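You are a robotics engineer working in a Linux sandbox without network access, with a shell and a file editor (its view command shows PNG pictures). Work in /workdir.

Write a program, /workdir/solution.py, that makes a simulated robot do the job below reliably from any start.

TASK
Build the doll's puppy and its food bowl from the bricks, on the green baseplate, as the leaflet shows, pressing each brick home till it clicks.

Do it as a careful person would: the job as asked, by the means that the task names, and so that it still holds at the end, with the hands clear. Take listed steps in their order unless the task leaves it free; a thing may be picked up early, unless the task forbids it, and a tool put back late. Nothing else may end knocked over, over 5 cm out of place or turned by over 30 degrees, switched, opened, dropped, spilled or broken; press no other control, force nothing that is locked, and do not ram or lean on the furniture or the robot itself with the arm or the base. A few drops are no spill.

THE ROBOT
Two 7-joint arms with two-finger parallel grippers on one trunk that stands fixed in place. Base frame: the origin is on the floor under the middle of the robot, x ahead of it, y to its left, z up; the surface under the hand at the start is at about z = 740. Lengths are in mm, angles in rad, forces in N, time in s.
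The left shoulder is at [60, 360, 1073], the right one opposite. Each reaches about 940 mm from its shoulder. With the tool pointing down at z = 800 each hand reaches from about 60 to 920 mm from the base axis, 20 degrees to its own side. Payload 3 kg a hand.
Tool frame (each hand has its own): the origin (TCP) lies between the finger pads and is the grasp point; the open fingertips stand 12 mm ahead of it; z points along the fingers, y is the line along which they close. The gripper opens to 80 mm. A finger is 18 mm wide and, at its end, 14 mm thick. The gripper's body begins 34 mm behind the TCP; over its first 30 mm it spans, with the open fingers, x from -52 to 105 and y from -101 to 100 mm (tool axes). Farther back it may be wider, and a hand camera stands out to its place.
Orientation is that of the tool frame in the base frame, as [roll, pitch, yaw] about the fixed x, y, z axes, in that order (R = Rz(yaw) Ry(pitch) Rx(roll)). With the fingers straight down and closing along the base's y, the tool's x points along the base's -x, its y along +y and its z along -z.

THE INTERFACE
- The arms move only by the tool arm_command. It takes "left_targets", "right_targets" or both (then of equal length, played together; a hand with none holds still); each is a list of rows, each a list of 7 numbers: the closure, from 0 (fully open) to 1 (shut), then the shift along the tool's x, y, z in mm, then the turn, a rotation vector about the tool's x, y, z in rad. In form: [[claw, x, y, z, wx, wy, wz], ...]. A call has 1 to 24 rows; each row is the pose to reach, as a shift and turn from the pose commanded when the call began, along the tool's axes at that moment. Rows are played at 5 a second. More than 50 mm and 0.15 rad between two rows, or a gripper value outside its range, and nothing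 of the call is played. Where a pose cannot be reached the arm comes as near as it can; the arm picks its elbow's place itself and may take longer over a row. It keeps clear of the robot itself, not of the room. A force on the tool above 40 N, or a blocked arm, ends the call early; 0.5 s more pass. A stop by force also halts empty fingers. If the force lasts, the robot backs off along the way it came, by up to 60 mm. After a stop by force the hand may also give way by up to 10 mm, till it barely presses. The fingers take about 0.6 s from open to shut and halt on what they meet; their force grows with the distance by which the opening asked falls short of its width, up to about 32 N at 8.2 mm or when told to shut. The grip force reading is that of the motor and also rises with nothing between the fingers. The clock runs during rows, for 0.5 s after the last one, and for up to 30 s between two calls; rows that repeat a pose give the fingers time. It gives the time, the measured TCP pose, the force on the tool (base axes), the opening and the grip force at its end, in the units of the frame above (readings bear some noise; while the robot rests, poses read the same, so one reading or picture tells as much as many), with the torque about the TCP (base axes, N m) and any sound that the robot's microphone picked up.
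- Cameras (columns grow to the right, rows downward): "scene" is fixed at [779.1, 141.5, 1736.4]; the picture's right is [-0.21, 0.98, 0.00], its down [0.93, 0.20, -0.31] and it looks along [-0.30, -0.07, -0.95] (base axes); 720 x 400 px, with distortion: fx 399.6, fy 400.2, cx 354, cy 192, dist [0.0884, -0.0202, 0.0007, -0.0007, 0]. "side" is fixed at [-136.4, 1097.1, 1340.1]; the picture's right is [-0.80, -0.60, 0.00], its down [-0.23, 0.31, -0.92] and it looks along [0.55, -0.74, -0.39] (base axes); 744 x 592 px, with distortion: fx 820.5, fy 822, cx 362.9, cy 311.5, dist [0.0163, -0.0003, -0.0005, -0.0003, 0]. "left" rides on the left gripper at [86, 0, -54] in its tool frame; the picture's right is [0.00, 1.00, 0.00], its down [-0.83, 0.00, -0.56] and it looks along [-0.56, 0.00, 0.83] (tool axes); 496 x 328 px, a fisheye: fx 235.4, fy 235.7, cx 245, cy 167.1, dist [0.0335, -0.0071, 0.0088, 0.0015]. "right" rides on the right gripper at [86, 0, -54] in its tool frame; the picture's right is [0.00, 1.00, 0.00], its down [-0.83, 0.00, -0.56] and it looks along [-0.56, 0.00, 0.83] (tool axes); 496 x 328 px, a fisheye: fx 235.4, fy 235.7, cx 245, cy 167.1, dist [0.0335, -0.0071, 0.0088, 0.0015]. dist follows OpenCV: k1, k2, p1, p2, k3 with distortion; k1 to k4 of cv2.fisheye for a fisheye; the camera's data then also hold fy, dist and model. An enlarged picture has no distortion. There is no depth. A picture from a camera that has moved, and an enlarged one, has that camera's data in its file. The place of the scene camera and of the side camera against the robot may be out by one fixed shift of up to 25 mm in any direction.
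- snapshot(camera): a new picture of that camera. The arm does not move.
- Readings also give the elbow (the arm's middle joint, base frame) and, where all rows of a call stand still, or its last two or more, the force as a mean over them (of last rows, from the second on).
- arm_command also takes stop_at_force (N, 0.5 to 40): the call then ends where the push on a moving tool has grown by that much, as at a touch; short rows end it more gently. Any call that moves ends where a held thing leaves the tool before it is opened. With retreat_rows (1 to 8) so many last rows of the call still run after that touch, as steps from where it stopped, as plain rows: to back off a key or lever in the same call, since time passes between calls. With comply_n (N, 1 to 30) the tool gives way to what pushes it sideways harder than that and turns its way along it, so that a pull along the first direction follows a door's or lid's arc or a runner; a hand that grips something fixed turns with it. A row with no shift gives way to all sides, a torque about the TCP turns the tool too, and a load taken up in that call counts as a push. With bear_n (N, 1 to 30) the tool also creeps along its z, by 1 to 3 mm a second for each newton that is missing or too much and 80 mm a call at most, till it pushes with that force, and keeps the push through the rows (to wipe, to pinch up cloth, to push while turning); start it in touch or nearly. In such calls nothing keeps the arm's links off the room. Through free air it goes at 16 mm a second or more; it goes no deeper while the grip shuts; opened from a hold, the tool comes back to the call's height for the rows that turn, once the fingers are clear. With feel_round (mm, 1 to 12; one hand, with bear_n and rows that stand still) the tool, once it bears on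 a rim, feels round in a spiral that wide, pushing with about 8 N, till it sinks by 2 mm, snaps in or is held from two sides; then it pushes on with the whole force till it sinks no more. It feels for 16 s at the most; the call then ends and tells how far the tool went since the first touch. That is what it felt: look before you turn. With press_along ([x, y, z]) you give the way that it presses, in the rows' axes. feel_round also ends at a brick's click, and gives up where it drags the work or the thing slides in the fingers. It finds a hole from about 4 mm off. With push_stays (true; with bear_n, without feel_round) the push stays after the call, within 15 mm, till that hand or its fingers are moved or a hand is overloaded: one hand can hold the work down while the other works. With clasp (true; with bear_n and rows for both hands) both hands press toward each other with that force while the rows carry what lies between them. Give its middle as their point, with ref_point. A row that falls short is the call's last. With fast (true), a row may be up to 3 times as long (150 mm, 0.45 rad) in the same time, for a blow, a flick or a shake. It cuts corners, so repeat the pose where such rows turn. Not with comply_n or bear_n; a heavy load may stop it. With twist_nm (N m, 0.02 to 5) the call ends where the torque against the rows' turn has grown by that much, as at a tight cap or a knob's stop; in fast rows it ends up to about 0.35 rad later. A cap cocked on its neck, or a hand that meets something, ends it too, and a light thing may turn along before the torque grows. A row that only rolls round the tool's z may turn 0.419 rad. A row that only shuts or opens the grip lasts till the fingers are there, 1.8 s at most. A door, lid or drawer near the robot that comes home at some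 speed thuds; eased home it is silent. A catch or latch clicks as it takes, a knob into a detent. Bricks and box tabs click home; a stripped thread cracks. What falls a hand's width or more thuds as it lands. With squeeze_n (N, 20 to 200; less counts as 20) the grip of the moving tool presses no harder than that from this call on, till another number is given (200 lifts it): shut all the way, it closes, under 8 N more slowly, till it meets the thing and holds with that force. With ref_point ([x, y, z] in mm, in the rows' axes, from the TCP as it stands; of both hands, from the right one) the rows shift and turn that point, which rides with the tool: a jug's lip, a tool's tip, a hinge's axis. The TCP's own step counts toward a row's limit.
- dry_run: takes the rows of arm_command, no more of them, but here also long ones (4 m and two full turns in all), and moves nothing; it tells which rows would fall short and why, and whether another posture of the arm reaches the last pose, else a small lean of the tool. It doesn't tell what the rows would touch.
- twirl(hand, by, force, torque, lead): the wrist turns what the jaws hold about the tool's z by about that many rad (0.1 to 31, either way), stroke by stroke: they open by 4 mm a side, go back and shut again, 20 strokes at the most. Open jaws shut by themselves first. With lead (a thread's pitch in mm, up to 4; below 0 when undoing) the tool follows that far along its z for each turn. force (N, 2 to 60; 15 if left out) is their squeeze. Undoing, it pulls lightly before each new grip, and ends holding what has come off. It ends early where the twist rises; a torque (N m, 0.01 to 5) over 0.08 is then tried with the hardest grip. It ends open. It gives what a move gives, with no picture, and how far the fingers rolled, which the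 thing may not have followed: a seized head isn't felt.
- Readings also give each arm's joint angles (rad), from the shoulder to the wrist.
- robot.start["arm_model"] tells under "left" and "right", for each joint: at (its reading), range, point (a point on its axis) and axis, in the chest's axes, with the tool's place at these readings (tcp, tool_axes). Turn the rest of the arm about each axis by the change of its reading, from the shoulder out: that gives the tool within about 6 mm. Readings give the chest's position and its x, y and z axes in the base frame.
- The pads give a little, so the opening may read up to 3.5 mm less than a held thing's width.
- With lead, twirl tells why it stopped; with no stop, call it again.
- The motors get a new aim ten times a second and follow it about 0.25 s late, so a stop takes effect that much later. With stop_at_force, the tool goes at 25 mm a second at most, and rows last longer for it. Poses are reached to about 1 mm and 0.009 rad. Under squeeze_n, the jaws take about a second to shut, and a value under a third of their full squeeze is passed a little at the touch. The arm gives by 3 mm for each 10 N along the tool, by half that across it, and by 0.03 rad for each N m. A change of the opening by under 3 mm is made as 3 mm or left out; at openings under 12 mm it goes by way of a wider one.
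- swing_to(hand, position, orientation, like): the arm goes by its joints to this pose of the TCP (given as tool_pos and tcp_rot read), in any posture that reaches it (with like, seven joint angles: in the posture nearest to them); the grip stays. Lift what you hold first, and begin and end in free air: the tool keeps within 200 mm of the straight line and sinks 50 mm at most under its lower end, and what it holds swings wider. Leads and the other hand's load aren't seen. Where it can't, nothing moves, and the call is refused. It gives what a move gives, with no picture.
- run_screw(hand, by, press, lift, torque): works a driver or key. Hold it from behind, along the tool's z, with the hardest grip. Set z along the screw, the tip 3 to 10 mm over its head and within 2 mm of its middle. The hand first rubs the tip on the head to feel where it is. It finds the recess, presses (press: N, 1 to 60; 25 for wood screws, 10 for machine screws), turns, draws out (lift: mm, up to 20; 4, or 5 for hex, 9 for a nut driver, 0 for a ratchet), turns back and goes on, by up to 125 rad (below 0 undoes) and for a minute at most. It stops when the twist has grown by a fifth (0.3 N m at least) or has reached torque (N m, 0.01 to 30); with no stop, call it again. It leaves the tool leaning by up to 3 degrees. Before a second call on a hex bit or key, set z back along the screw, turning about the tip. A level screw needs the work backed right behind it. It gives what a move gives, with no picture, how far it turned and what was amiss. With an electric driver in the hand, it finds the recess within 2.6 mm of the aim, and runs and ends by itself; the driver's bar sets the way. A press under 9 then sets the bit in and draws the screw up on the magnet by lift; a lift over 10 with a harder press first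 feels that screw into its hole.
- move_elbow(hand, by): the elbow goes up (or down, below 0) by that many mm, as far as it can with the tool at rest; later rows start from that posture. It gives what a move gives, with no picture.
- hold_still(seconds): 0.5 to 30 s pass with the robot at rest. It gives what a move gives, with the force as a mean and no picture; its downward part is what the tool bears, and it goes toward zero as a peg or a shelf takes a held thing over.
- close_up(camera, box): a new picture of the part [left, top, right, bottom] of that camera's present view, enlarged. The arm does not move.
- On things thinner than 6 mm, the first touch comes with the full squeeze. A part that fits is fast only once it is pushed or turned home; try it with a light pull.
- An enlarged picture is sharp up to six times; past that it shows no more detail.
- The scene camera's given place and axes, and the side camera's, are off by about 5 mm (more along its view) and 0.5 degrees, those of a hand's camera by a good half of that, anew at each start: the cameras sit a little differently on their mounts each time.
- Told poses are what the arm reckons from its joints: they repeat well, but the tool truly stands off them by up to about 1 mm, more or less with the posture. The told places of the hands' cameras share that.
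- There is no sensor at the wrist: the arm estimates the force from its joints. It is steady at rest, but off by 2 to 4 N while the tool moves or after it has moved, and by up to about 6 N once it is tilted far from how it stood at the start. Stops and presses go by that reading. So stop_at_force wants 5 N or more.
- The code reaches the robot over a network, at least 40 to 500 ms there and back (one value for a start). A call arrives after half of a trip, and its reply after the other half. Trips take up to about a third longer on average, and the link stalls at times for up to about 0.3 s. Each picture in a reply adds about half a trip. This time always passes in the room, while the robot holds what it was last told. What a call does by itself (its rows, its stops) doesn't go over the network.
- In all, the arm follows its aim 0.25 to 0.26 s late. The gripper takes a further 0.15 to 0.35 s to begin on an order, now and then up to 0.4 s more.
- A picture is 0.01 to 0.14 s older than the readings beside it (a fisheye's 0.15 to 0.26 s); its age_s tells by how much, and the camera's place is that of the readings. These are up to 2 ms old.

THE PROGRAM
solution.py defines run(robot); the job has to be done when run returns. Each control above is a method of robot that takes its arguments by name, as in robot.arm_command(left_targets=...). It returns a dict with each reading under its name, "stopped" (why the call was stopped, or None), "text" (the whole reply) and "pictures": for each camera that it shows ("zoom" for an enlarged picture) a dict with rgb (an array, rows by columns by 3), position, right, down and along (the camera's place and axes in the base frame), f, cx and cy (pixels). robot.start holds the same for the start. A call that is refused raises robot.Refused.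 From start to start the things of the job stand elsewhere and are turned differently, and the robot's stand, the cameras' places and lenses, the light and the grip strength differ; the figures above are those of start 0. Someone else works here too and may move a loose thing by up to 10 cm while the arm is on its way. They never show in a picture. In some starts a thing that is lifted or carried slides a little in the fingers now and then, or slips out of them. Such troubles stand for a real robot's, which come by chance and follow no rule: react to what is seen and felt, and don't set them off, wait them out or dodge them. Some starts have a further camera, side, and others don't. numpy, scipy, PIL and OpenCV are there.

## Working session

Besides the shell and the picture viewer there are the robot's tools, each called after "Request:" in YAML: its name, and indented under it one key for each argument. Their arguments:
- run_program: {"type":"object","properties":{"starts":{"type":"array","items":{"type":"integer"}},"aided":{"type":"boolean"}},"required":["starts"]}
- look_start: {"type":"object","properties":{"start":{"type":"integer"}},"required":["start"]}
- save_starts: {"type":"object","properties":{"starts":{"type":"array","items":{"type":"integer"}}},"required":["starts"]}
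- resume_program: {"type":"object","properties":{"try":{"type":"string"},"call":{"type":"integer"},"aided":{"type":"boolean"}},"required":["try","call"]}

Start 0 reads:
t: 0.0
left_tool_pos: [469.7, 206.7, 1084.5]
left_tcp_rot: [3.141, 0.0, -3.14]
left_wrist_force: [0.0, 0.0, 0.0]
left_torque: [0.0, 0.0, 0.0]
left_width: 79.9
left_grasp_force: 0.1
left_joint angles: [0.202, -0.346, 0.145, 2.4, 0.056, 1.084, 0.314]
left_elbow: [28.1, 354.0, 1398.0]
right_tool_pos: [579.4, -228.6, 1043.9]
right_tcp_rot: [-3.14, 0.0, -3.136]
right_wrist_force: [0.0, 0.0, 0.0]
right_torque: [0.0, 0.0, 0.0]
right_width: 79.9
right_grasp_force: 0.0
right_joint angles: [0.173, -0.007, 0.075, 2.15, -0.002, 0.998, 0.244]
right_elbow: [138.0, -340.0, 1389.9]
chest position: [-0.0, 0.0, 1072.9]
chest axes: [[1.0, 0.0004, 0.0], [-0.0004, 1.0, 0.0], [0.0, 0.0, 1.0]]
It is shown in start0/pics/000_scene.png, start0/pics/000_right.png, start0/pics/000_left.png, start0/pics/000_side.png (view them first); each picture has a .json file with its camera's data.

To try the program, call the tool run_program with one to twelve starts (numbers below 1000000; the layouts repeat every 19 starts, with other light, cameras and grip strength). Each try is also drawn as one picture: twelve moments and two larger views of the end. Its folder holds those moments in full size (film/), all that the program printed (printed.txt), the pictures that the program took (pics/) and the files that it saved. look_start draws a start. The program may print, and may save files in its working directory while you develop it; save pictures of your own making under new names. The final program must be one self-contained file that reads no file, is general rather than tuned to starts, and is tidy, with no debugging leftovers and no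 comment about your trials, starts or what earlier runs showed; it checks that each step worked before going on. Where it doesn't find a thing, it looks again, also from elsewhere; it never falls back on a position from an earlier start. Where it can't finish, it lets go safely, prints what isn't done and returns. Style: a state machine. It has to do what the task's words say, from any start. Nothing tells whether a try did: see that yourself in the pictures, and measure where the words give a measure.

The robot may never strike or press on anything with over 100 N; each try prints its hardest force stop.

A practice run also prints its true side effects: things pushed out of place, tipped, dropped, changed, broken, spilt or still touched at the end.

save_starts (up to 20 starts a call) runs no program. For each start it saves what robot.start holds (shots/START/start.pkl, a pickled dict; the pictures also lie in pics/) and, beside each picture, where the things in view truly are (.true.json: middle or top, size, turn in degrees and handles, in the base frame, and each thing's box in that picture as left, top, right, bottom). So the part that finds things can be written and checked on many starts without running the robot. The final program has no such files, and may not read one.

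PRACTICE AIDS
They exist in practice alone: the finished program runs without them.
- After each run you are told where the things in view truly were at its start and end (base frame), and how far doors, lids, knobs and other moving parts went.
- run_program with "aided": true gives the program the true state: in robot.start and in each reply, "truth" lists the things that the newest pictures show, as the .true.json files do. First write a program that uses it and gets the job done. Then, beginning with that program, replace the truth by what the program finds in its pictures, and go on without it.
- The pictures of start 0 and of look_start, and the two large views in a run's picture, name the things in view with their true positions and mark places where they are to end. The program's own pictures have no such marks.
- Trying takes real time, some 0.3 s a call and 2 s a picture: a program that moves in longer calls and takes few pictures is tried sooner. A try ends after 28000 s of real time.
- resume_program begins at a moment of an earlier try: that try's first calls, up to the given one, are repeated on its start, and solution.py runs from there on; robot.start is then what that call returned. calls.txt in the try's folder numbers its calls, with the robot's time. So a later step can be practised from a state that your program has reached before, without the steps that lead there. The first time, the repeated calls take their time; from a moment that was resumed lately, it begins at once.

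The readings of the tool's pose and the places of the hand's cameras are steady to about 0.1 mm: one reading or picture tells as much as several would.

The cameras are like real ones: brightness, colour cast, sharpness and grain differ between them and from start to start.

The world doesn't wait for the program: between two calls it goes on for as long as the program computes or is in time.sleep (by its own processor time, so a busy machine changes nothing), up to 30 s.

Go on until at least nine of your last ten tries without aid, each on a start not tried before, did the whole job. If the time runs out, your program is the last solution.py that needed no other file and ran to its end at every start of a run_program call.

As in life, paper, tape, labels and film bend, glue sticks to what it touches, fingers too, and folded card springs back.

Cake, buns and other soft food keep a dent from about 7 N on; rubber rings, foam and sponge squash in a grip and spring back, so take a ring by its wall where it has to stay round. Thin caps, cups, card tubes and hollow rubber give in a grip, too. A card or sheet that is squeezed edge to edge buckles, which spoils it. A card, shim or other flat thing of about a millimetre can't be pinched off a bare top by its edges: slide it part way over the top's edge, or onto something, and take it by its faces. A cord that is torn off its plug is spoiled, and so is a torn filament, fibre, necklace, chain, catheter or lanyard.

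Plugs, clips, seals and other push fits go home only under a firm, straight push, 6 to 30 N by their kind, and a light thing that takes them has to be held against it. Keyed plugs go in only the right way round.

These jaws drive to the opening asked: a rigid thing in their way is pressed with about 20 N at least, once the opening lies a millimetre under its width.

```bash
cd /workdir; ls -laR . | head -100; cat start0/pics/*.json; nproc; free -g; python3 -V
```

```text
.:
total 16
drwxr-xr-x  4 agent agent 4096 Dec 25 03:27 .
drwxr-xr-x 22 root  root  4096 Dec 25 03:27 ..
drwxr-xr-x  2 agent agent 4096 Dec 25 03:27 pics
drwxr-xr-x  3 agent agent 4096 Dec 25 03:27 start0

./pics:
total 8
drwxr-xr-x 2 agent agent 4096 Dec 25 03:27 .
drwxr-xr-x 4 agent agent 4096 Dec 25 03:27 ..

./start0:
total 12
drwxr-xr-x 3 agent agent 4096 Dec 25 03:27 .
drwxr-xr-x 4 agent agent 4096 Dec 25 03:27 ..
drwxr-xr-x 2 agent agent 4096 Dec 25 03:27 pics

./start0/pics:
total 1644
drwxr-xr-x 2 agent agent   4096 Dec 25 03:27 .
drwxr-xr-x 3 agent agent   4096 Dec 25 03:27 ..
-rw-r--r-- 1 agent agent    269 Jan  1  1970 000_left.json
-rw-r--r-- 1 agent agent 258392 Jan  1  1970 000_left.png
-rw-r--r-- 1 agent agent    271 Jan  1  1970 000_right.json
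-rw-r--r-- 1 agent agent 256078 Jan  1  1970 000_right.png
-rw-r--r-- 1 agent agent    275 Jan  1  1970 000_scene.json
-rw-r--r-- 1 agent agent 471141 Jan  1  1970 000_scene.png
-rw-r--r-- 1 agent agent    279 Jan  1  1970 000_side.json
-rw-r--r-- 1 agent agent 660413 Jan  1  1970 000_side.png
{"position": [383.4, 207.3, 1138.8], "right": [-0.0018, 1.0, -0.001], "down": [0.8263, 0.0021, 0.5632], "along": [0.5632, 0.0002, -0.8263], "f": 235.4, "cx": 245.0, "cy": 167.1, "fy": 235.7, "dist": [0.0335, -0.0071, 0.0088, 0.0015], "model": "fisheye", "age_s": 0.194}{"position": [493.0, -228.4, 1097.7], "right": [-0.0052, 1.0, -0.0027], "down": [0.8263, 0.0058, 0.5631], "along": [0.5631, 0.0008, -0.8263], "f": 235.4, "cx": 245.0, "cy": 167.1, "fy": 235.7, "dist": [0.0335, -0.0071, 0.0088, 0.0015], "model": "fisheye", "age_s": 0.179}{"position": [779.1, 141.5, 1736.4], "right": [-0.2095, 0.9778, 0.0], "down": [0.9294, 0.1991, -0.3108], "along": [-0.3039, -0.0651, -0.9505], "f": 399.6, "cx": 354.0, "cy": 192.0, "fy": 400.2, "dist": [0.0884, -0.0202, 0.0007, -0.0007, 0], "model": "radial", "age_s": 0.114}{"position": [-136.4, 1097.1, 1340.1], "right": [-0.8012, -0.5984, 0.0], "down": [-0.2341, 0.3134, -0.9203], "along": [0.5507, -0.7373, -0.3912], "f": 820.5, "cx": 362.9, "cy": 311.5, "fy": 822.0, "dist": [0.0163, -0.0003, -0.0005, -0.0003, 0], "model": "radial", "age_s": 0.073}2
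               total        used        free      shared  buff/cache   available
Mem:               3           0           3           0           0           3
Swap:              0           0           0
Python 3.13.15
```

View /workdir/start0/pics/000_scene.png

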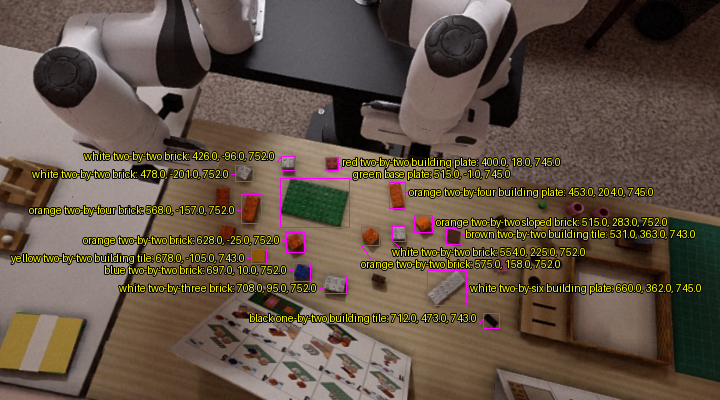

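View /workdir/start0/pics/000_right.png

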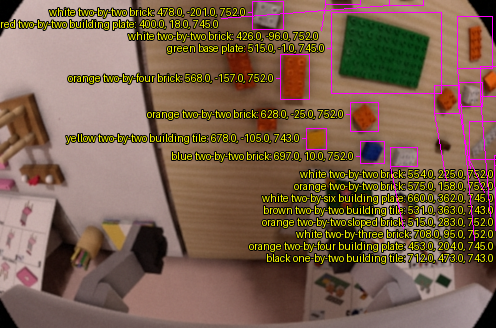

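View /workdir/start0/pics/000_left.png

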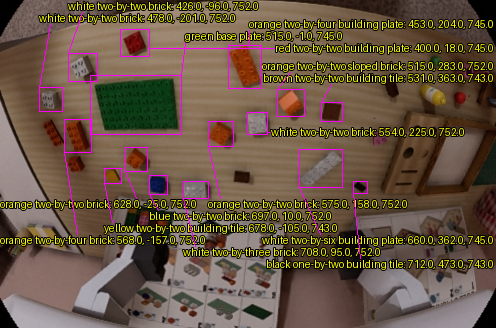

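View /workdir/start0/pics/000_side.png

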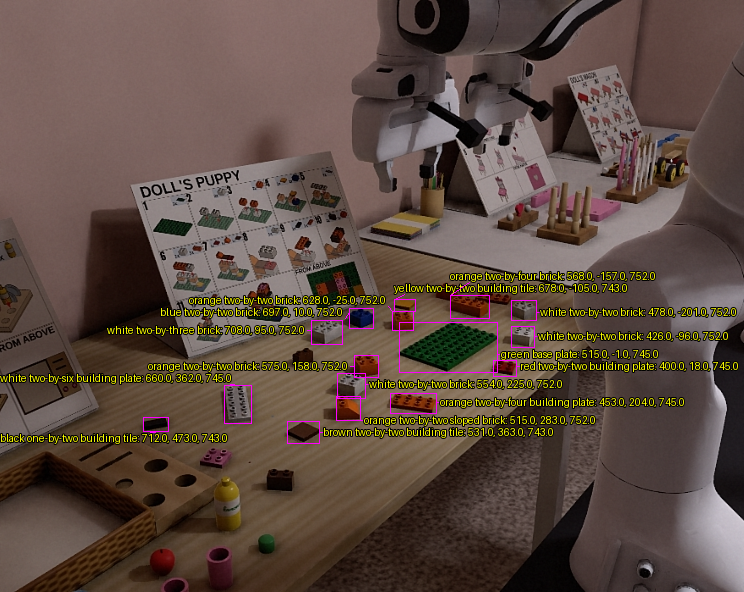

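Request:
save_starts:
  starts: [0,1,2,3,4,5,6,7,8,9,10,11,12,13,14,15,16,17,18]

```text
shots/0: start.pkl, pics/000_scene.true.json, pics/000_right.true.json, pics/000_left.true.json, pics/000_side.true.json
shots/1: start.pkl, pics/000_scene.true.json, pics/000_right.true.json, pics/000_left.true.json, pics/000_side.true.json
shots/2: start.pkl, pics/000_scene.true.json, pics/000_right.true.json, pics/000_left.true.json, pics/000_side.true.json
shots/3: start.pkl, pics/000_scene.true.json, pics/000_right.true.json, pics/000_left.true.json, pics/000_side.true.json
shots/4: start.pkl, pics/000_scene.true.json, pics/000_right.true.json, pics/000_left.true.json, pics/000_side.true.json
shots/5: start.pkl, pics/000_scene.true.json, pics/000_right.true.json, pics/000_left.true.json, pics/000_side.true.json
shots/6: start.pkl, pics/000_scene.true.json, pics/000_right.true.json, pics/000_left.true.json, pics/000_side.true.json
shots/7: start.pkl, pics/000_scene.true.json, pics/000_right.true.json, pics/000_left.true.json, pics/000_side.true.json
shots/8: start.pkl, pics/000_scene.true.json, pics/000_right.true.json, pics/000_left.true.json, pics/000_side.true.json
shots/9: start.pkl, pics/000_scene.true.json, pics/000_right.true.json, pics/000_left.true.json, pics/000_side.true.json
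shots/10: start.pkl, pics/000_scene.true.json, pics/000_right.true.json, pics/000_left.true.json, pics/000_side.true.json
shots/11: start.pkl, pics/000_scene.true.json, pics/000_right.true.json, pics/000_left.true.json, pics/000_side.true.json
shots/12: start.pkl, pics/000_scene.true.json, pics/000_right.true.json, pics/000_left.true.json, pics/000_side.true.json
shots/13: start.pkl, pics/000_scene.true.json, pics/000_right.true.json, pics/000_left.true.json, pics/000_side.true.json
shots/14: start.pkl, pics/000_scene.true.json, pics/000_right.true.json, pics/000_left.true.json, pics/000_side.true.json
shots/15: start.pkl, pics/000_scene.true.json, pics/000_right.true.json, pics/000_left.true.json, pics/000_side.true.json
shots/16: start.pkl, pics/000_scene.true.json, pics/000_right.true.json, pics/000_left.true.json, pics/000_side.true.json
shots/17: start.pkl, pics/000_scene.true.json, pics/000_right.true.json, pics/000_left.true.json, pics/000_side.true.json
shots/18: start.pkl, pics/000_scene.true.json, pics/000_right.true.json, pics/000_left.true.json, pics/000_side.true.json
```

```bash
cd /workdir; ls -R shots/0; cat shots/0/pics/000_scene.true.json; python3 -c "
import pickle
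d=pickle.load(open('shots/0/start.pkl','rb'))
for k,v in d.items():
    if k=='pictures':
        for c,p in v.items(): print(c,{a:(b.shape if a=='rgb' else b) for a,b in p.items()})
    else: print(k,v)
"; pip list 2>/dev/null
```

```text
shots/0:
pics
start.pkl

shots/0/pics:
000_left.json
000_left.png
000_left.true.json
000_right.json
000_right.png
000_right.true.json
000_scene.json
000_scene.png
000_scene.true.json
000_side.json
000_side.png
000_side.true.json
{"time_s": 0.0, "things": [{"name": "green base plate", "centre": [515.0, -1.0, 745.0], "size": [160.0, 96.0, 11.0], "yaw": -92.0, "tilt": 0, "foot_top_z": [740.0, 751.0], "box": [280, 178, 349, 227]}, {"name": "white two-by-two brick", "centre": [478.0, -201.0, 752.0], "size": [32.0, 32.0, 23.0], "yaw": -103.0, "tilt": 0, "foot_top_z": [740.0, 763.0], "box": [235, 165, 253, 181]}, {"name": "white two-by-two brick", "centre": [554.0, 225.0, 752.0], "size": [32.0, 32.0, 23.0], "yaw": -82.0, "tilt": 0, "foot_top_z": [740.0, 763.0], "box": [392, 226, 405, 241]}, {"name": "orange two-by-two brick", "centre": [575.0, 158.0, 752.0], "size": [32.0, 32.0, 23.0], "yaw": 146.0, "tilt": 0, "foot_top_z": [740.0, 763.0], "box": [361, 227, 379, 245]}, {"name": "orange two-by-two brick", "centre": [628.0, -25.0, 752.0], "size": [32.0, 32.0, 23.0], "yaw": 45.0, "tilt": 0, "foot_top_z": [740.0, 763.0], "box": [286, 232, 304, 252]}, {"name": "blue two-by-two brick", "centre": [697.0, 10.0, 752.0], "size": [32.0, 32.0, 23.0], "yaw": 172.0, "tilt": 0, "foot_top_z": [740.0, 763.0], "box": [293, 263, 310, 281]}, {"name": "yellow two-by-two building tile", "centre": [678.0, -105.0, 743.0], "size": [32.0, 32.0, 6.0], "yaw": 102.0, "tilt": 0, "foot_top_z": [740.0, 746.0], "box": [251, 249, 266, 263]}, {"name": "white two-by-six building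 plate", "centre": [660.0, 362.0, 745.0], "size": [96.0, 32.0, 11.0], "yaw": -41.0, "tilt": 0, "foot_top_z": [740.0, 751.0], "box": [427, 270, 466, 305]}, {"name": "orange two-by-four brick", "centre": [568.0, -157.0, 752.0], "size": [64.0, 32.0, 23.0], "yaw": 1.0, "tilt": 0, "foot_top_z": [740.0, 763.0], "box": [241, 194, 261, 223]}, {"name": "white two-by-two brick", "centre": [426.0, -96.0, 752.0], "size": [32.0, 32.0, 23.0], "yaw": -166.0, "tilt": 0, "foot_top_z": [740.0, 763.0], "box": [281, 156, 295, 170]}, {"name": "brown two-by-two building tile", "centre": [531.0, 363.0, 743.0], "size": [32.0, 32.0, 6.0], "yaw": 177.0, "tilt": 0, "foot_top_z": [740.0, 746.0], "box": [446, 228, 461, 244]}, {"name": "orange two-by-two sloped brick", "centre": [515.0, 283.0, 752.0], "size": [32.0, 32.0, 23.0], "yaw": -138.0, "tilt": 0, "foot_top_z": [740.0, 763.0], "box": [414, 215, 432, 232]}, {"name": "red two-by-two building plate", "centre": [400.0, 18.0, 745.0], "size": [32.0, 32.0, 11.0], "yaw": -73.0, "tilt": 0, "foot_top_z": [740.0, 751.0], "box": [325, 157, 338, 170]}, {"name": "white two-by-three brick", "centre": [708.0, 95.0, 752.0], "size": [48.0, 32.0, 23.0], "yaw": -91.0, "tilt": 0, "foot_top_z": [740.0, 763.0], "box": [323, 275, 346, 293]}, {"name": "orange two-by-four building plate", "centre": [453.0, 204.0, 745.0], "size": [64.0, 32.0, 11.0], "yaw": -159.0, "tilt": 0, "foot_top_z": [740.0, 751.0], "box": [389, 182, 405, 208]}, {"name": "black one-by-two building tile", "centre": [712.0, 473.0, 743.0], "size": [32.0, 16.0, 6.0], "yaw": 57.0, "tilt": 0, "foot_top_z": [740.0, 746.0], "box": [483, 313, 499, 328]}]}stopped None
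text t: 0.0
left_tool_pos: [469.7, 206.7, 1084.5]
left_tcp_rot: [3.141, 0.0, -3.14]
left_wrist_force: [0.0, 0.0, 0.0]
left_torque: [0.0, 0.0, 0.0]
left_width: 79.9
left_grasp_force: 0.1
left_joint angles: [0.202, -0.346, 0.145, 2.4, 0.056, 1.084, 0.314]
left_elbow: [28.1, 354.0, 1398.0]
right_tool_pos: [579.4, -228.6, 1043.9]
right_tcp_rot: [-3.14, 0.0, -3.136]
right_wrist_force: [0.0, 0.0, 0.0]
right_torque: [0.0, 0.0, 0.0]
right_width: 79.9
right_grasp_force: 0.0
right_joint angles: [0.173, -0.007, 0.075, 2.15, -0.002, 0.998, 0.244]
right_elbow: [138.0, -340.0, 1389.9]
chest position: [-0.0, 0.0, 1072.9]
chest axes: [[1.0, 0.0004, 0.0], [-0.0004, 1.0, 0.0], [0.0, 0.0, 1.0]]
t 0.0
left_tool_pos [469.7, 206.7, 1084.5]
left_tcp_rot [3.141, 0.0, -3.14]
left_wrist_force [0.0, 0.0, 0.0]
left_torque [0.0, 0.0, 0.0]
left_width 79.9
left_grasp_force 0.1
left_joint angles [0.202, -0.346, 0.145, 2.4, 0.056, 1.084, 0.314]
left_elbow [28.1, 354.0, 1398.0]
right_tool_pos [579.4, -228.6, 1043.9]
right_tcp_rot [-3.14, 0.0, -3.136]
right_wrist_force [0.0, 0.0, 0.0]
right_torque [0.0, 0.0, 0.0]
right_width 79.9
right_grasp_force 0.0
right_joint angles [0.173, -0.007, 0.075, 2.15, -0.002, 0.998, 0.244]
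right_elbow [138.0, -340.0, 1389.9]
chest position [-0.0, 0.0, 1072.9]
chest axes [[1.0, 0.0004, 0.0], [-0.0004, 1.0, 0.0], [0.0, 0.0, 1.0]]
scene {'position': array([ 779.1,  141.5, 1736.4]), 'right': array([-0.2095,  0.9778,  0.    ]), 'down': array([ 0.9294,  0.1991, -0.3108]), 'along': array([-0.3039, -0.0651, -0.9505]), 'f': 399.6, 'cx': 354.0, 'cy': 192.0, 'fy': 400.2, 'dist': array([ 0.0884, -0.0202,  0.0007, -0.0007,  0.    ]), 'model': 'radial', 'age_s': 0.114, 'rgb': (400, 720, 3)}
right {'position': array([ 493. , -228.4, 1097.7]), 'right': array([-0.0052,  1.    , -0.0027]), 'down': array([0.8263, 0.0058, 0.5631]), 'along': array([ 5.631e-01,  8.000e-04, -8.263e-01]), 'f': 235.4, 'cx': 245.0, 'cy': 167.1, 'fy': 235.7, 'dist': array([ 0.0335, -0.0071,  0.0088,  0.0015]), 'model': 'fisheye', 'age_s': 0.179, 'rgb': (328, 496, 3)}
left {'position': array([ 383.4,  207.3, 1138.8]), 'right': array([-0.0018,  1.    , -0.001 ]), 'down': array([0.8263, 0.0021, 0.5632]), 'along': array([ 5.632e-01,  2.000e-04, -8.263e-01]), 'f': 235.4, 'cx': 245.0, 'cy': 167.1, 'fy': 235.7, 'dist': array([ 0.0335, -0.0071,  0.0088,  0.0015]), 'model': 'fisheye', 'age_s': 0.194, 'rgb': (328, 496, 3)}
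side {'position': array([-136.4, 1097.1, 1340.1]), 'right': array([-0.8012, -0.5984,  0.    ]), 'down': array([-0.2341,  0.3134, -0.9203]), 'along': array([ 0.5507, -0.7373, -0.3912]), 'f': 820.5, 'cx': 362.9, 'cy': 311.5, 'fy': 822.0, 'dist': array([ 0.0163, -0.0003, -0.0005, -0.0003,  0.    ]), 'model': 'radial', 'age_s': 0.073, 'rgb': (592, 744, 3)}
arm_model {'left': {'at': [0.20263, -0.34592, 0.14486, 2.40018, 0.0555, 1.08455, 0.31364], 'range': [[-2.86234, 2.86234], [-1.72788, 1.72788], [-2.86234, 2.86234], [0.10472, 3.03687], [-2.86234, 2.86234], [-0.57596, 3.12414], [-3.64774, 2.07694]], 'point': [[60.0, 360.0, 0.0], [60.0, 360.0, 0.0], [-45.0, 381.6, 297.3], [27.9, 354.4, 325.0], [386.1, 233.7, 218.4], [386.1, 233.7, 218.4], [469.8, 206.6, 111.4]], 'axis': [[0.0, 0.0, -1.0], [0.2012, 0.9795, 0.0], [0.3322, -0.0682, -0.9407], [0.3321, 0.942, 0.0489], [-0.8412, 0.2723, 0.4672], [0.3079, 0.9514, -0.0001], [-0.0001, 0.0002, 1.0]], 'slides': [False, False, False, False, False, False, False], 'tcp': [469.8, 206.5, 11.4], 'tool_axes': [[-1.0, -0.0005, -0.0001], [-0.0005, 1.0, -0.0002], [0.0001, -0.0002, -1.0]]}, 'right': {'at': [0.17296, -0.0075, 0.07453, 2.15059, -0.0014, 0.99885, 0.24417], 'range': [[-2.86234, 2.86234], [-1.72788, 1.72788], [-2.86234, 2.86234], [0.10472, 3.03687], [-2.86234, 2.86234], [-0.57596, 3.12414], [-3.64774, 2.07694]], 'point': [[60.0, -360.0, 0.0], [60.0, -360.0, 0.0], [57.7, -360.4, 316.0], [137.6, -340.2, 316.6], [494.0, -250.2, 178.0], [494.0, -250.2, 178.0], [579.3, -228.8, 71.0]], 'axis': [[0.0, 0.0, 1.0], [-0.1722, 0.9851, 0.0], [-0.0074, -0.0013, 1.0], [-0.245, 0.9695, -0.0006], [0.8151, 0.2057, -0.5415], [-0.2458, 0.9693, -0.0018], [0.0002, -0.0018, -1.0]], 'slides': [False, False, False, False, False, False, False], 'tcp': [579.3, -229.0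, -29.0], 'tool_axes': [[-1.0, -0.0041, -0.0002], [-0.0041, 1.0, -0.0018], [0.0002, -0.0018, -1.0]]}}
```

```bash
cd /workdir; python3 -c "
import json,glob
for s in range(19):
    th={}
    for c in ['scene','left','right','side']:
        try: j=json.load(open(f'shots/{s}/pics/000_{c}.true.json'))
        except: print('no',c); continue
        for t in j['things']:
            th[(t['name'],tuple(t['centre']))]=t
    print('---',s,len(th))
    for t in th.values():
        print('  ',t['name'],t['centre'],t['size'],t['yaw'],t['tilt'],{k:v for k,v in t.items() if k not in ('name','centre','size','yaw','tilt','box','foot_top_z')})
" | head -150; python3 -c "import cv2,scipy,numpy,PIL;print(cv2.__version__,scipy.__version__,numpy.__version__,PIL.__version__)"; python3 -c "import torch"; python3 -c "import sklearn"; python3 -c "import matplotlib"; which gcc g++ cc
```

```text
--- 0 16
   green base plate [515.0, -1.0, 745.0] [160.0, 96.0, 11.0] -92.0 0 {}
   white two-by-two brick [478.0, -201.0, 752.0] [32.0, 32.0, 23.0] -103.0 0 {}
   white two-by-two brick [554.0, 225.0, 752.0] [32.0, 32.0, 23.0] -82.0 0 {}
   orange two-by-two brick [575.0, 158.0, 752.0] [32.0, 32.0, 23.0] 146.0 0 {}
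   orange two-by-two brick [628.0, -25.0, 752.0] [32.0, 32.0, 23.0] 45.0 0 {}
   blue two-by-two brick [697.0, 10.0, 752.0] [32.0, 32.0, 23.0] 172.0 0 {}
   yellow two-by-two building tile [678.0, -105.0, 743.0] [32.0, 32.0, 6.0] 102.0 0 {}
   white two-by-six building plate [660.0, 362.0, 745.0] [96.0, 32.0, 11.0] -41.0 0 {}
   orange two-by-four brick [568.0, -157.0, 752.0] [64.0, 32.0, 23.0] 1.0 0 {}
   white two-by-two brick [426.0, -96.0, 752.0] [32.0, 32.0, 23.0] -166.0 0 {}
   brown two-by-two building tile [531.0, 363.0, 743.0] [32.0, 32.0, 6.0] 177.0 0 {}
   orange two-by-two sloped brick [515.0, 283.0, 752.0] [32.0, 32.0, 23.0] -138.0 0 {}
   red two-by-two building plate [400.0, 18.0, 745.0] [32.0, 32.0, 11.0] -73.0 0 {}
   white two-by-three brick [708.0, 95.0, 752.0] [48.0, 32.0, 23.0] -91.0 0 {}
   orange two-by-four building plate [453.0, 204.0, 745.0] [64.0, 32.0, 11.0] -159.0 0 {}
   black one-by-two building tile [712.0, 473.0, 743.0] [32.0, 16.0, 6.0] 57.0 0 {}
--- 1 16
   green base plate [701.0, -99.0, 745.0] [160.0, 96.0, 11.0] -91.0 0 {}
   white two-by-two brick [799.0, -195.0, 752.0] [32.0, 32.0, 23.0] 95.0 0 {}
   white two-by-two brick [713.0, 384.0, 752.0] [32.0, 32.0, 23.0] -94.0 0 {}
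   orange two-by-two brick [590.0, 120.0, 752.0] [32.0, 32.0, 23.0] -29.0 0 {}
   orange two-by-two brick [578.0, -89.0, 752.0] [32.0, 32.0, 23.0] -51.0 0 {}
   blue two-by-two brick [615.0, 186.0, 752.0] [32.0, 32.0, 23.0] 84.0 0 {}
   yellow two-by-two building tile [669.0, -218.0, 743.0] [32.0, 32.0, 6.0] 57.0 0 {}
   white two-by-six building plate [789.0, 23.0, 745.0] [96.0, 32.0, 11.0] 87.0 0 {}
   orange two-by-four brick [555.0, -387.0, 752.0] [64.0, 32.0, 23.0] -165.0 0 {}
   white two-by-two brick [586.0, -229.0, 752.0] [32.0, 32.0, 23.0] 7.0 0 {}
   brown two-by-two building tile [781.0, 309.0, 743.0] [32.0, 32.0, 6.0] -21.0 0 {}
   orange two-by-two sloped brick [724.0, 151.0, 752.0] [32.0, 32.0, 23.0] 95.0 0 {}
   red two-by-two building plate [503.0, 144.0, 745.0] [32.0, 32.0, 11.0] 179.0 0 {}
   white two-by-three brick [712.0, 57.0, 752.0] [48.0, 32.0, 23.0] -175.0 0 {}
   orange two-by-four building plate [505.0, -201.0, 745.0] [64.0, 32.0, 11.0] 173.0 0 {}
   black one-by-two building tile [640.0, 53.0, 743.0] [32.0, 16.0, 6.0] 41.0 0 {}
--- 2 16
   green base plate [711.0, 8.0, 745.0] [160.0, 96.0, 11.0] -90.0 0 {}
   white two-by-two brick [771.0, -171.0, 752.0] [32.0, 32.0, 23.0] 79.0 0 {}
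   white two-by-two brick [856.0, 62.0, 752.0] [32.0, 32.0, 23.0] 59.0 0 {}
   orange two-by-two brick [536.0, 121.0, 752.0] [32.0, 32.0, 23.0] -6.0 0 {}
   orange two-by-two brick [645.0, -354.0, 752.0] [32.0, 32.0, 23.0] 25.0 0 {}
   blue two-by-two brick [781.0, 398.0, 752.0] [32.0, 32.0, 23.0] 140.0 0 {}
   yellow two-by-two building tile [667.0, -114.0, 743.0] [32.0, 32.0, 6.0] 8.0 0 {}
   white two-by-six building plate [717.0, 308.0, 745.0] [96.0, 32.0, 11.0] 63.0 0 {}
   orange two-by-four brick [587.0, -282.0, 752.0] [64.0, 32.0, 23.0] 122.0 0 {}
   white two-by-two brick [861.0, -340.0, 752.0] [32.0, 32.0, 23.0] 163.0 0 {}
   brown two-by-two building tile [590.0, 309.0, 743.0] [32.0, 32.0, 6.0] 139.0 0 {}
   orange two-by-two sloped brick [802.0, 146.0, 752.0] [32.0, 32.0, 23.0] 32.0 0 {}
   red two-by-two building plate [608.0, -53.0, 745.0] [32.0, 32.0, 11.0] 5.0 0 {}
   white two-by-three brick [539.0, 38.0, 752.0] [48.0, 32.0, 23.0] -88.0 0 {}
   orange two-by-four building plate [835.0, -36.0, 745.0] [64.0, 32.0, 11.0] 29.0 0 {}
   black one-by-two building tile [617.0, 211.0, 743.0] [32.0, 16.0, 6.0] -18.0 0 {}
--- 3 16
   green base plate [561.0, 52.0, 745.0] [160.0, 96.0, 11.0] -89.0 0 {}
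   white two-by-two brick [616.0, -234.0, 752.0] [32.0, 32.0, 23.0] 124.0 0 {}
   white two-by-two brick [600.0, 182.0, 752.0] [32.0, 32.0, 23.0] 162.0 0 {}
   orange two-by-two brick [522.0, 326.0, 752.0] [32.0, 32.0, 23.0] -83.0 0 {}
   orange two-by-two brick [467.0, -295.0, 752.0] [32.0, 32.0, 23.0] 120.0 0 {}
   blue two-by-two brick [411.0, 144.0, 752.0] [32.0, 32.0, 23.0] 130.0 0 {}
   yellow two-by-two building tile [393.0, 79.0, 743.0] [32.0, 32.0, 6.0] 33.0 0 {}
   white two-by-six building plate [590.0, 416.0, 745.0] [96.0, 32.0, 11.0] 50.0 0 {}
   orange two-by-four brick [466.0, -165.0, 752.0] [64.0, 32.0, 23.0] 170.0 0 {}
   white two-by-two brick [428.0, -25.0, 752.0] [32.0, 32.0, 23.0] 88.0 0 {}
   brown two-by-two building tile [537.0, 209.0, 743.0] [32.0, 32.0, 6.0] -69.0 0 {}
   orange two-by-two sloped brick [402.0, 260.0, 752.0] [32.0, 32.0, 23.0] 163.0 0 {}
   red two-by-two building plate [456.0, -239.0, 745.0] [32.0, 32.0, 11.0] -92.0 0 {}
   white two-by-three brick [364.0, 404.0, 752.0] [48.0, 32.0, 23.0] -78.0 0 {}
   orange two-by-four building plate [654.0, -117.0, 745.0] [64.0, 32.0, 11.0] -95.0 0 {}
   black one-by-two building tile [474.0, 254.0, 743.0] [32.0, 16.0, 6.0] -171.0 0 {}
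--- 4 16
   green base plate [664.0, -47.0, 745.0] [160.0, 96.0, 11.0] -92.0 0 {}
   white two-by-two brick [528.0, -53.0, 752.0] [32.0, 32.0, 23.0] -128.0 0 {}
   white two-by-two brick [567.0, 64.0, 752.0] [32.0, 32.0, 23.0] 70.0 0 {}
   orange two-by-two brick [511.0, 23.0, 752.0] [32.0, 32.0, 23.0] 180.0 0 {}
   orange two-by-two brick [686.0, -239.0, 752.0] [32.0, 32.0, 23.0] -129.0 0 {}
   blue two-by-two brick [520.0, 220.0, 752.0] [32.0, 32.0, 23.0] 164.0 0 {}
   yellow two-by-two building tile [752.0, -297.0, 743.0] [32.0, 32.0, 6.0] 8.0 0 {}
   white two-by-six building plate [766.0, 362.0, 745.0] [96.0, 32.0, 11.0] -158.0 0 {}
   orange two-by-four brick [582.0, -232.0, 752.0] [64.0, 32.0, 23.0] -143.0 0 {}
   white two-by-two brick [536.0, -125.0, 752.0] [32.0, 32.0, 23.0] -171.0 0 {}
   brown two-by-two building tile [854.0, 290.0, 743.0] [32.0, 32.0, 6.0] 153.0 0 {}
   orange two-by-two sloped brick [606.0, 210.0, 752.0] [32.0, 32.0, 23.0] -150.0 0 {}
   red two-by-two building plate [615.0, -371.0, 745.0] [32.0, 32.0, 11.0] 129.0 0 {}
   white two-by-three brick [642.0, 273.0, 752.0] [48.0, 32.0, 23.0] -30.0 0 {}
   orange two-by-four building plate [773.0, -72.0, 745.0] [64.0, 32.0, 11.0] 7.0 0 {}
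   black one-by-two building tile [510.0, 100.0, 743.0] [32.0, 16.0, 6.0] -120.0 0 {}
--- 5 16
   green base plate [579.0, -84.0, 745.0] [160.0, 96.0, 11.0] -92.0 0 {}
   white two-by-two brick [480.0, -321.0, 752.0] [32.0, 32.0, 23.0] 12.0 0 {}
   white two-by-two brick [513.0, 110.0, 752.0] [32.0, 32.0, 23.0] 133.0 0 {}
   orange two-by-two brick [700.0, -58.0, 752.0] [32.0, 32.0, 23.0] 170.0 0 {}
   orange two-by-two brick [610.0, -325.0, 752.0] [32.0, 32.0, 23.0] -112.0 0 {}
   blue two-by-two brick [723.0, 328.0, 752.0] [32.0, 32.0, 23.0] 64.0 0 {}
   yellow two-by-two building tile [695.0, -308.0, 743.0] [32.0, 32.0, 6.0] -28.0 0 {}
   white two-by-six building plate [666.0, 206.0, 745.0] [96.0, 32.0, 11.0] -104.0 0 {}
   orange two-by-four brick [566.0, 49.0, 752.0] [64.0, 32.0, 23.0] 14.0 0 {}
   white two-by-two brick [626.0, -426.0, 752.0] [32.0, 32.0, 23.0] 161.0 0 {}
   brown two-by-two building tile [447.0, 167.0, 743.0] [32.0, 32.0, 6.0] -165.0 0 {}
   orange two-by-two sloped brick [467.0, 19.0, 752.0] [32.0, 32.0, 23.0] -146.0 0 {}
   red two-by-two building plate [520.0, -487.0, 745.0] [32.0, 32.0, 11.0] 72.0 0 {}
   white two-by-three brick [583.0, -227.0, 752.0] [48.0, 32.0, 23.0] 15.0 0 {}
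   orange two-by-four building plate [720.0, -192.0, 745.0] [64.0, 32.0, 11.0] -25.0 0 {}
   black one-by-two building tile [450.0, 85.0, 743.0] [32.0, 16.0, 6.0] -3.0 0 {}
--- 6 16
   green base plate [561.0, 52.0, 745.0] [160.0, 96.0, 11.0] -89.0 0 {}
   white two-by-two brick [684.0, -121.0, 752.0] [32.0, 32.0, 23.0] -3.0 0 {}
   white two-by-two brick [653.0, 372.0, 752.0] [32.0, 32.0, 23.0] -144.0 0 {}
   orange two-by-two brick [535.0, 354.0, 752.0] [32.0, 32.0, 23.0] 45.0 0 {}
   orange two-by-two brick [568.0, -201.0, 752.0] [32.0, 32.0, 23.0] -146.0 0 {}
   blue two-by-two brick [441.0, 56.0, 752.0] [32.0, 32.0, 23.0] 61.0 0 {}
   yellow two-by-two building tile [468.0, -37.0, 743.0] [32.0, 32.0, 6.0] 84.0 0 {}
   white two-by-six building plate [628.0, 267.0, 745.0] [96.0, 32.0, 11.0] -22.0 0 {}
   orange two-by-four brick [686.0, -36.0, 752.0] [64.0, 32.0, 23.0] -65.0 0 {}
   white two-by-two brick [640.0, -219.0, 752.0] [32.0, 32.0, 23.0] -44.0 0 {}
   brown two-by-two building tile [534.0, 237.0, 743.0] [32.0, 32.0, 6.0] -123.0 0 {}
   orange two-by-two sloped brick [652.0, 53.0, 752.0] [32.0, 32.0, 23.0] 140.0 0 {}
   red two-by-two building plate [450.0, 196.0, 745.0] [32.0, 32.0, 11.0] 168.0 0 {}
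   white two-by-three brick [508.0, 429.0, 752.0] [48.0, 32.0, 23.0] 155.0 0 {}
   orange two-by-four building plate [418.0, -143.0, 745.0] [64.0, 32.0, 11.0] -89.0 0 {}
   black one-by-two building tile [551.0, 180.0, 743.0] [32.0, 16.0, 6.0] -71.0 0 {}
--- 7 16
   green base plate [667.0, 80.0, 745.0] [160.0, 96.0, 11.0] 91.0 0 {}
   white two-by-two brick [423.0, 1.0, 752.0] [32.0, 32.0, 23.0] 27.0 0 {}
   white two-by-two brick [581.0, 165.0, 752.0] [32.0, 32.0, 23.0] 90.0 0 {}
   orange two-by-two brick [712.0, 253.0, 752.0] [32.0, 32.0, 23.0] 151.0 0 {}
   orange two-by-two brick [580.0, -103.0, 752.0] [32.0, 32.0, 23.0] -102.0 0 {}
   blue two-by-two brick [548.0, 97.0, 752.0] [32.0, 32.0, 23.0] 118.0 0 {}
   yellow two-by-two building tile [450.0, -224.0, 743.0] [32.0, 32.0, 6.0] 179.0 0 {}
   white two-by-six building plate [450.0, 272.0, 745.0] [96.0, 32.0, 11.0] -56.0 0 {}
   orange two-by-four brick [597.0, -218.0, 752.0] [64.0, 32.0, 23.0] -97.0 0 {}
   white two-by-two brick [566.0, -45.0, 752.0] [32.0, 32.0, 23.0] 93.0 0 {}
   brown two-by-two building tile [563.0, 253.0, 743.0] [32.0, 32.0, 6.0] 15.0 0 {}
   orange two-by-two sloped brick [842.0, 315.0, 752.0] [32.0, 32.0, 23.0] 121.0 0 {}
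   red two-by-two building plate [657.0, -72.0, 745.0] [32.0, 32.0, 11.0] 139.0 0 {}
   white two-by-three brick [611.0, 415.0, 752.0] [48.0, 32.0, 23.0] -47.0 0 {}
   orange two-by-four building plate [472.0, -148.0, 745.0] [64.0, 32.0, 11.0] 74.0 0 {}
   black one-by-two building tile [643.0, 252.0, 743.0] [32.0, 16.0, 6.0] 138.0 0 {}
--- 8 16
   green base plate [703.0, 174.0, 745.0] [160.0, 96.0, 11.0] 174.0 0 {}
   white two-by-two brick [572.0, -162.0, 752.0] [32.0, 32.0, 23.0] 76.0 0 {}
   white two-by-two brick [614.0, 272.0, 752.0] [32.0, 32.0, 23.0] 71.0 0 {}
   orange two-by-two brick [584.0, 94.0, 752.0] [32.0, 32.0, 23.0] -164.0 0 {}
   orange two-by-two brick [496.0, 85.0, 752.0] [32.0, 32.0, 23.0] 109.0 0 {}
   blue two-by-two brick [735.0, 449.0, 752.0] [32.0, 32.0, 23.0] 46.0 0 {}
   yellow two-by-two building tile [586.0, -330.0, 743.0] [32.0, 32.0, 6.0] -126.0 0 {}
   white two-by-six building plate [622.0, 441.0, 745.0] [96.0, 32.0, 11.0] 148.0 0 {}
   orange two-by-four brick [853.0, -199.0, 752.0] [64.0, 32.0, 23.0] -73.0 0 {}
   white two-by-two brick [575.0, -58.0, 752.0] [32.0, 32.0, 23.0] 156.0 0 {}
   brown two-by-two building tile [694.0, 334.0, 743.0] [32.0, 32.0, 6.0] -16.0 0 {}
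   orange two-by-two sloped brick [532.0, 374.0, 752.0] [32.0, 32.0, 23.0] 126.0 0 {}
   red two-by-two building plate [666.0, -204.0, 745.0] [32.0, 32.0, 11.0] 168.0 0 {}
4.12.0 1.16.1 2.3.5 12.3.0Traceback (most recent call last):
  File "<string>", line 12, in <module>
    print('  ',t['name'],t['centre'],t['size'],t['yaw'],t['tilt'],{k:v for k,v in t.items() if k not in ('name','centre','size','yaw','tilt','box','foot_top_z')})
    ~~~~~^^^^^^^^^^^^^^^^^^^^^^^^^^^^^^^^^^^^^^^^^^^^^^^^^^^^^^^^^^^^^^^^^^^^^^^^^^^^^^^^^^^^^^^^^^^^^^^^^^^^^^^^^^^^^^^^^^^^^^^^^^^^^^^^^^^^^^^^^^^^^^^^^^^^^^^^^
BrokenPipeError: [Errno 32] Broken pipe
Traceback (most recent call last):
  File "<string>", line 1, in <module>
    import torch
ModuleNotFoundError: No module named 'torch'
Traceback (most recent call last):
  File "<string>", line 1, in <module>
    import sklearn
ModuleNotFoundError: No module named 'sklearn'
Traceback (most recent call last):
  File "<string>", line 1, in <module>
    import matplotlib
ModuleNotFoundError: No module named 'matplotlib'
which: no gcc in (/usr/local/sbin:/usr/local/bin:/usr/sbin:/usr/bin:/sbin:/bin)
which: no g++ in (/usr/local/sbin:/usr/local/bin:/usr/sbin:/usr/bin:/sbin:/bin)
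which: no cc in (/usr/local/sbin:/usr/local/bin:/usr/sbin:/usr/bin:/sbin:/bin)
```

```bash
cd /workdir; mkdir -p v; python3 -c "
from PIL import Image
import numpy as np
for k in range(0,19,6):
    ims=[Image.open(f'shots/{s}/pics/000_scene.png').convert('RGB') for s in range(k,min(19,k+6))]
    print([i.size for i in ims])
    W=max(i.size[0] for i in ims);H=max(i.size[1] for i in ims)
    o=Image.new('RGB',(W*2,H*3))
    for n,i in enumerate(ims): o.paste(i,(W*(n%2),H*(n//2)))
    o.save(f'v/scene{k}.png')
"
```

```text
[(720, 400), (720, 400), (720, 400), (720, 400), (720, 400), (720, 400)]
[(720, 400), (720, 400), (720, 400), (720, 400), (720, 400), (720, 400)]
[(720, 400), (720, 400), (720, 400), (720, 400), (720, 400), (720, 400)]
[(720, 400)]
```

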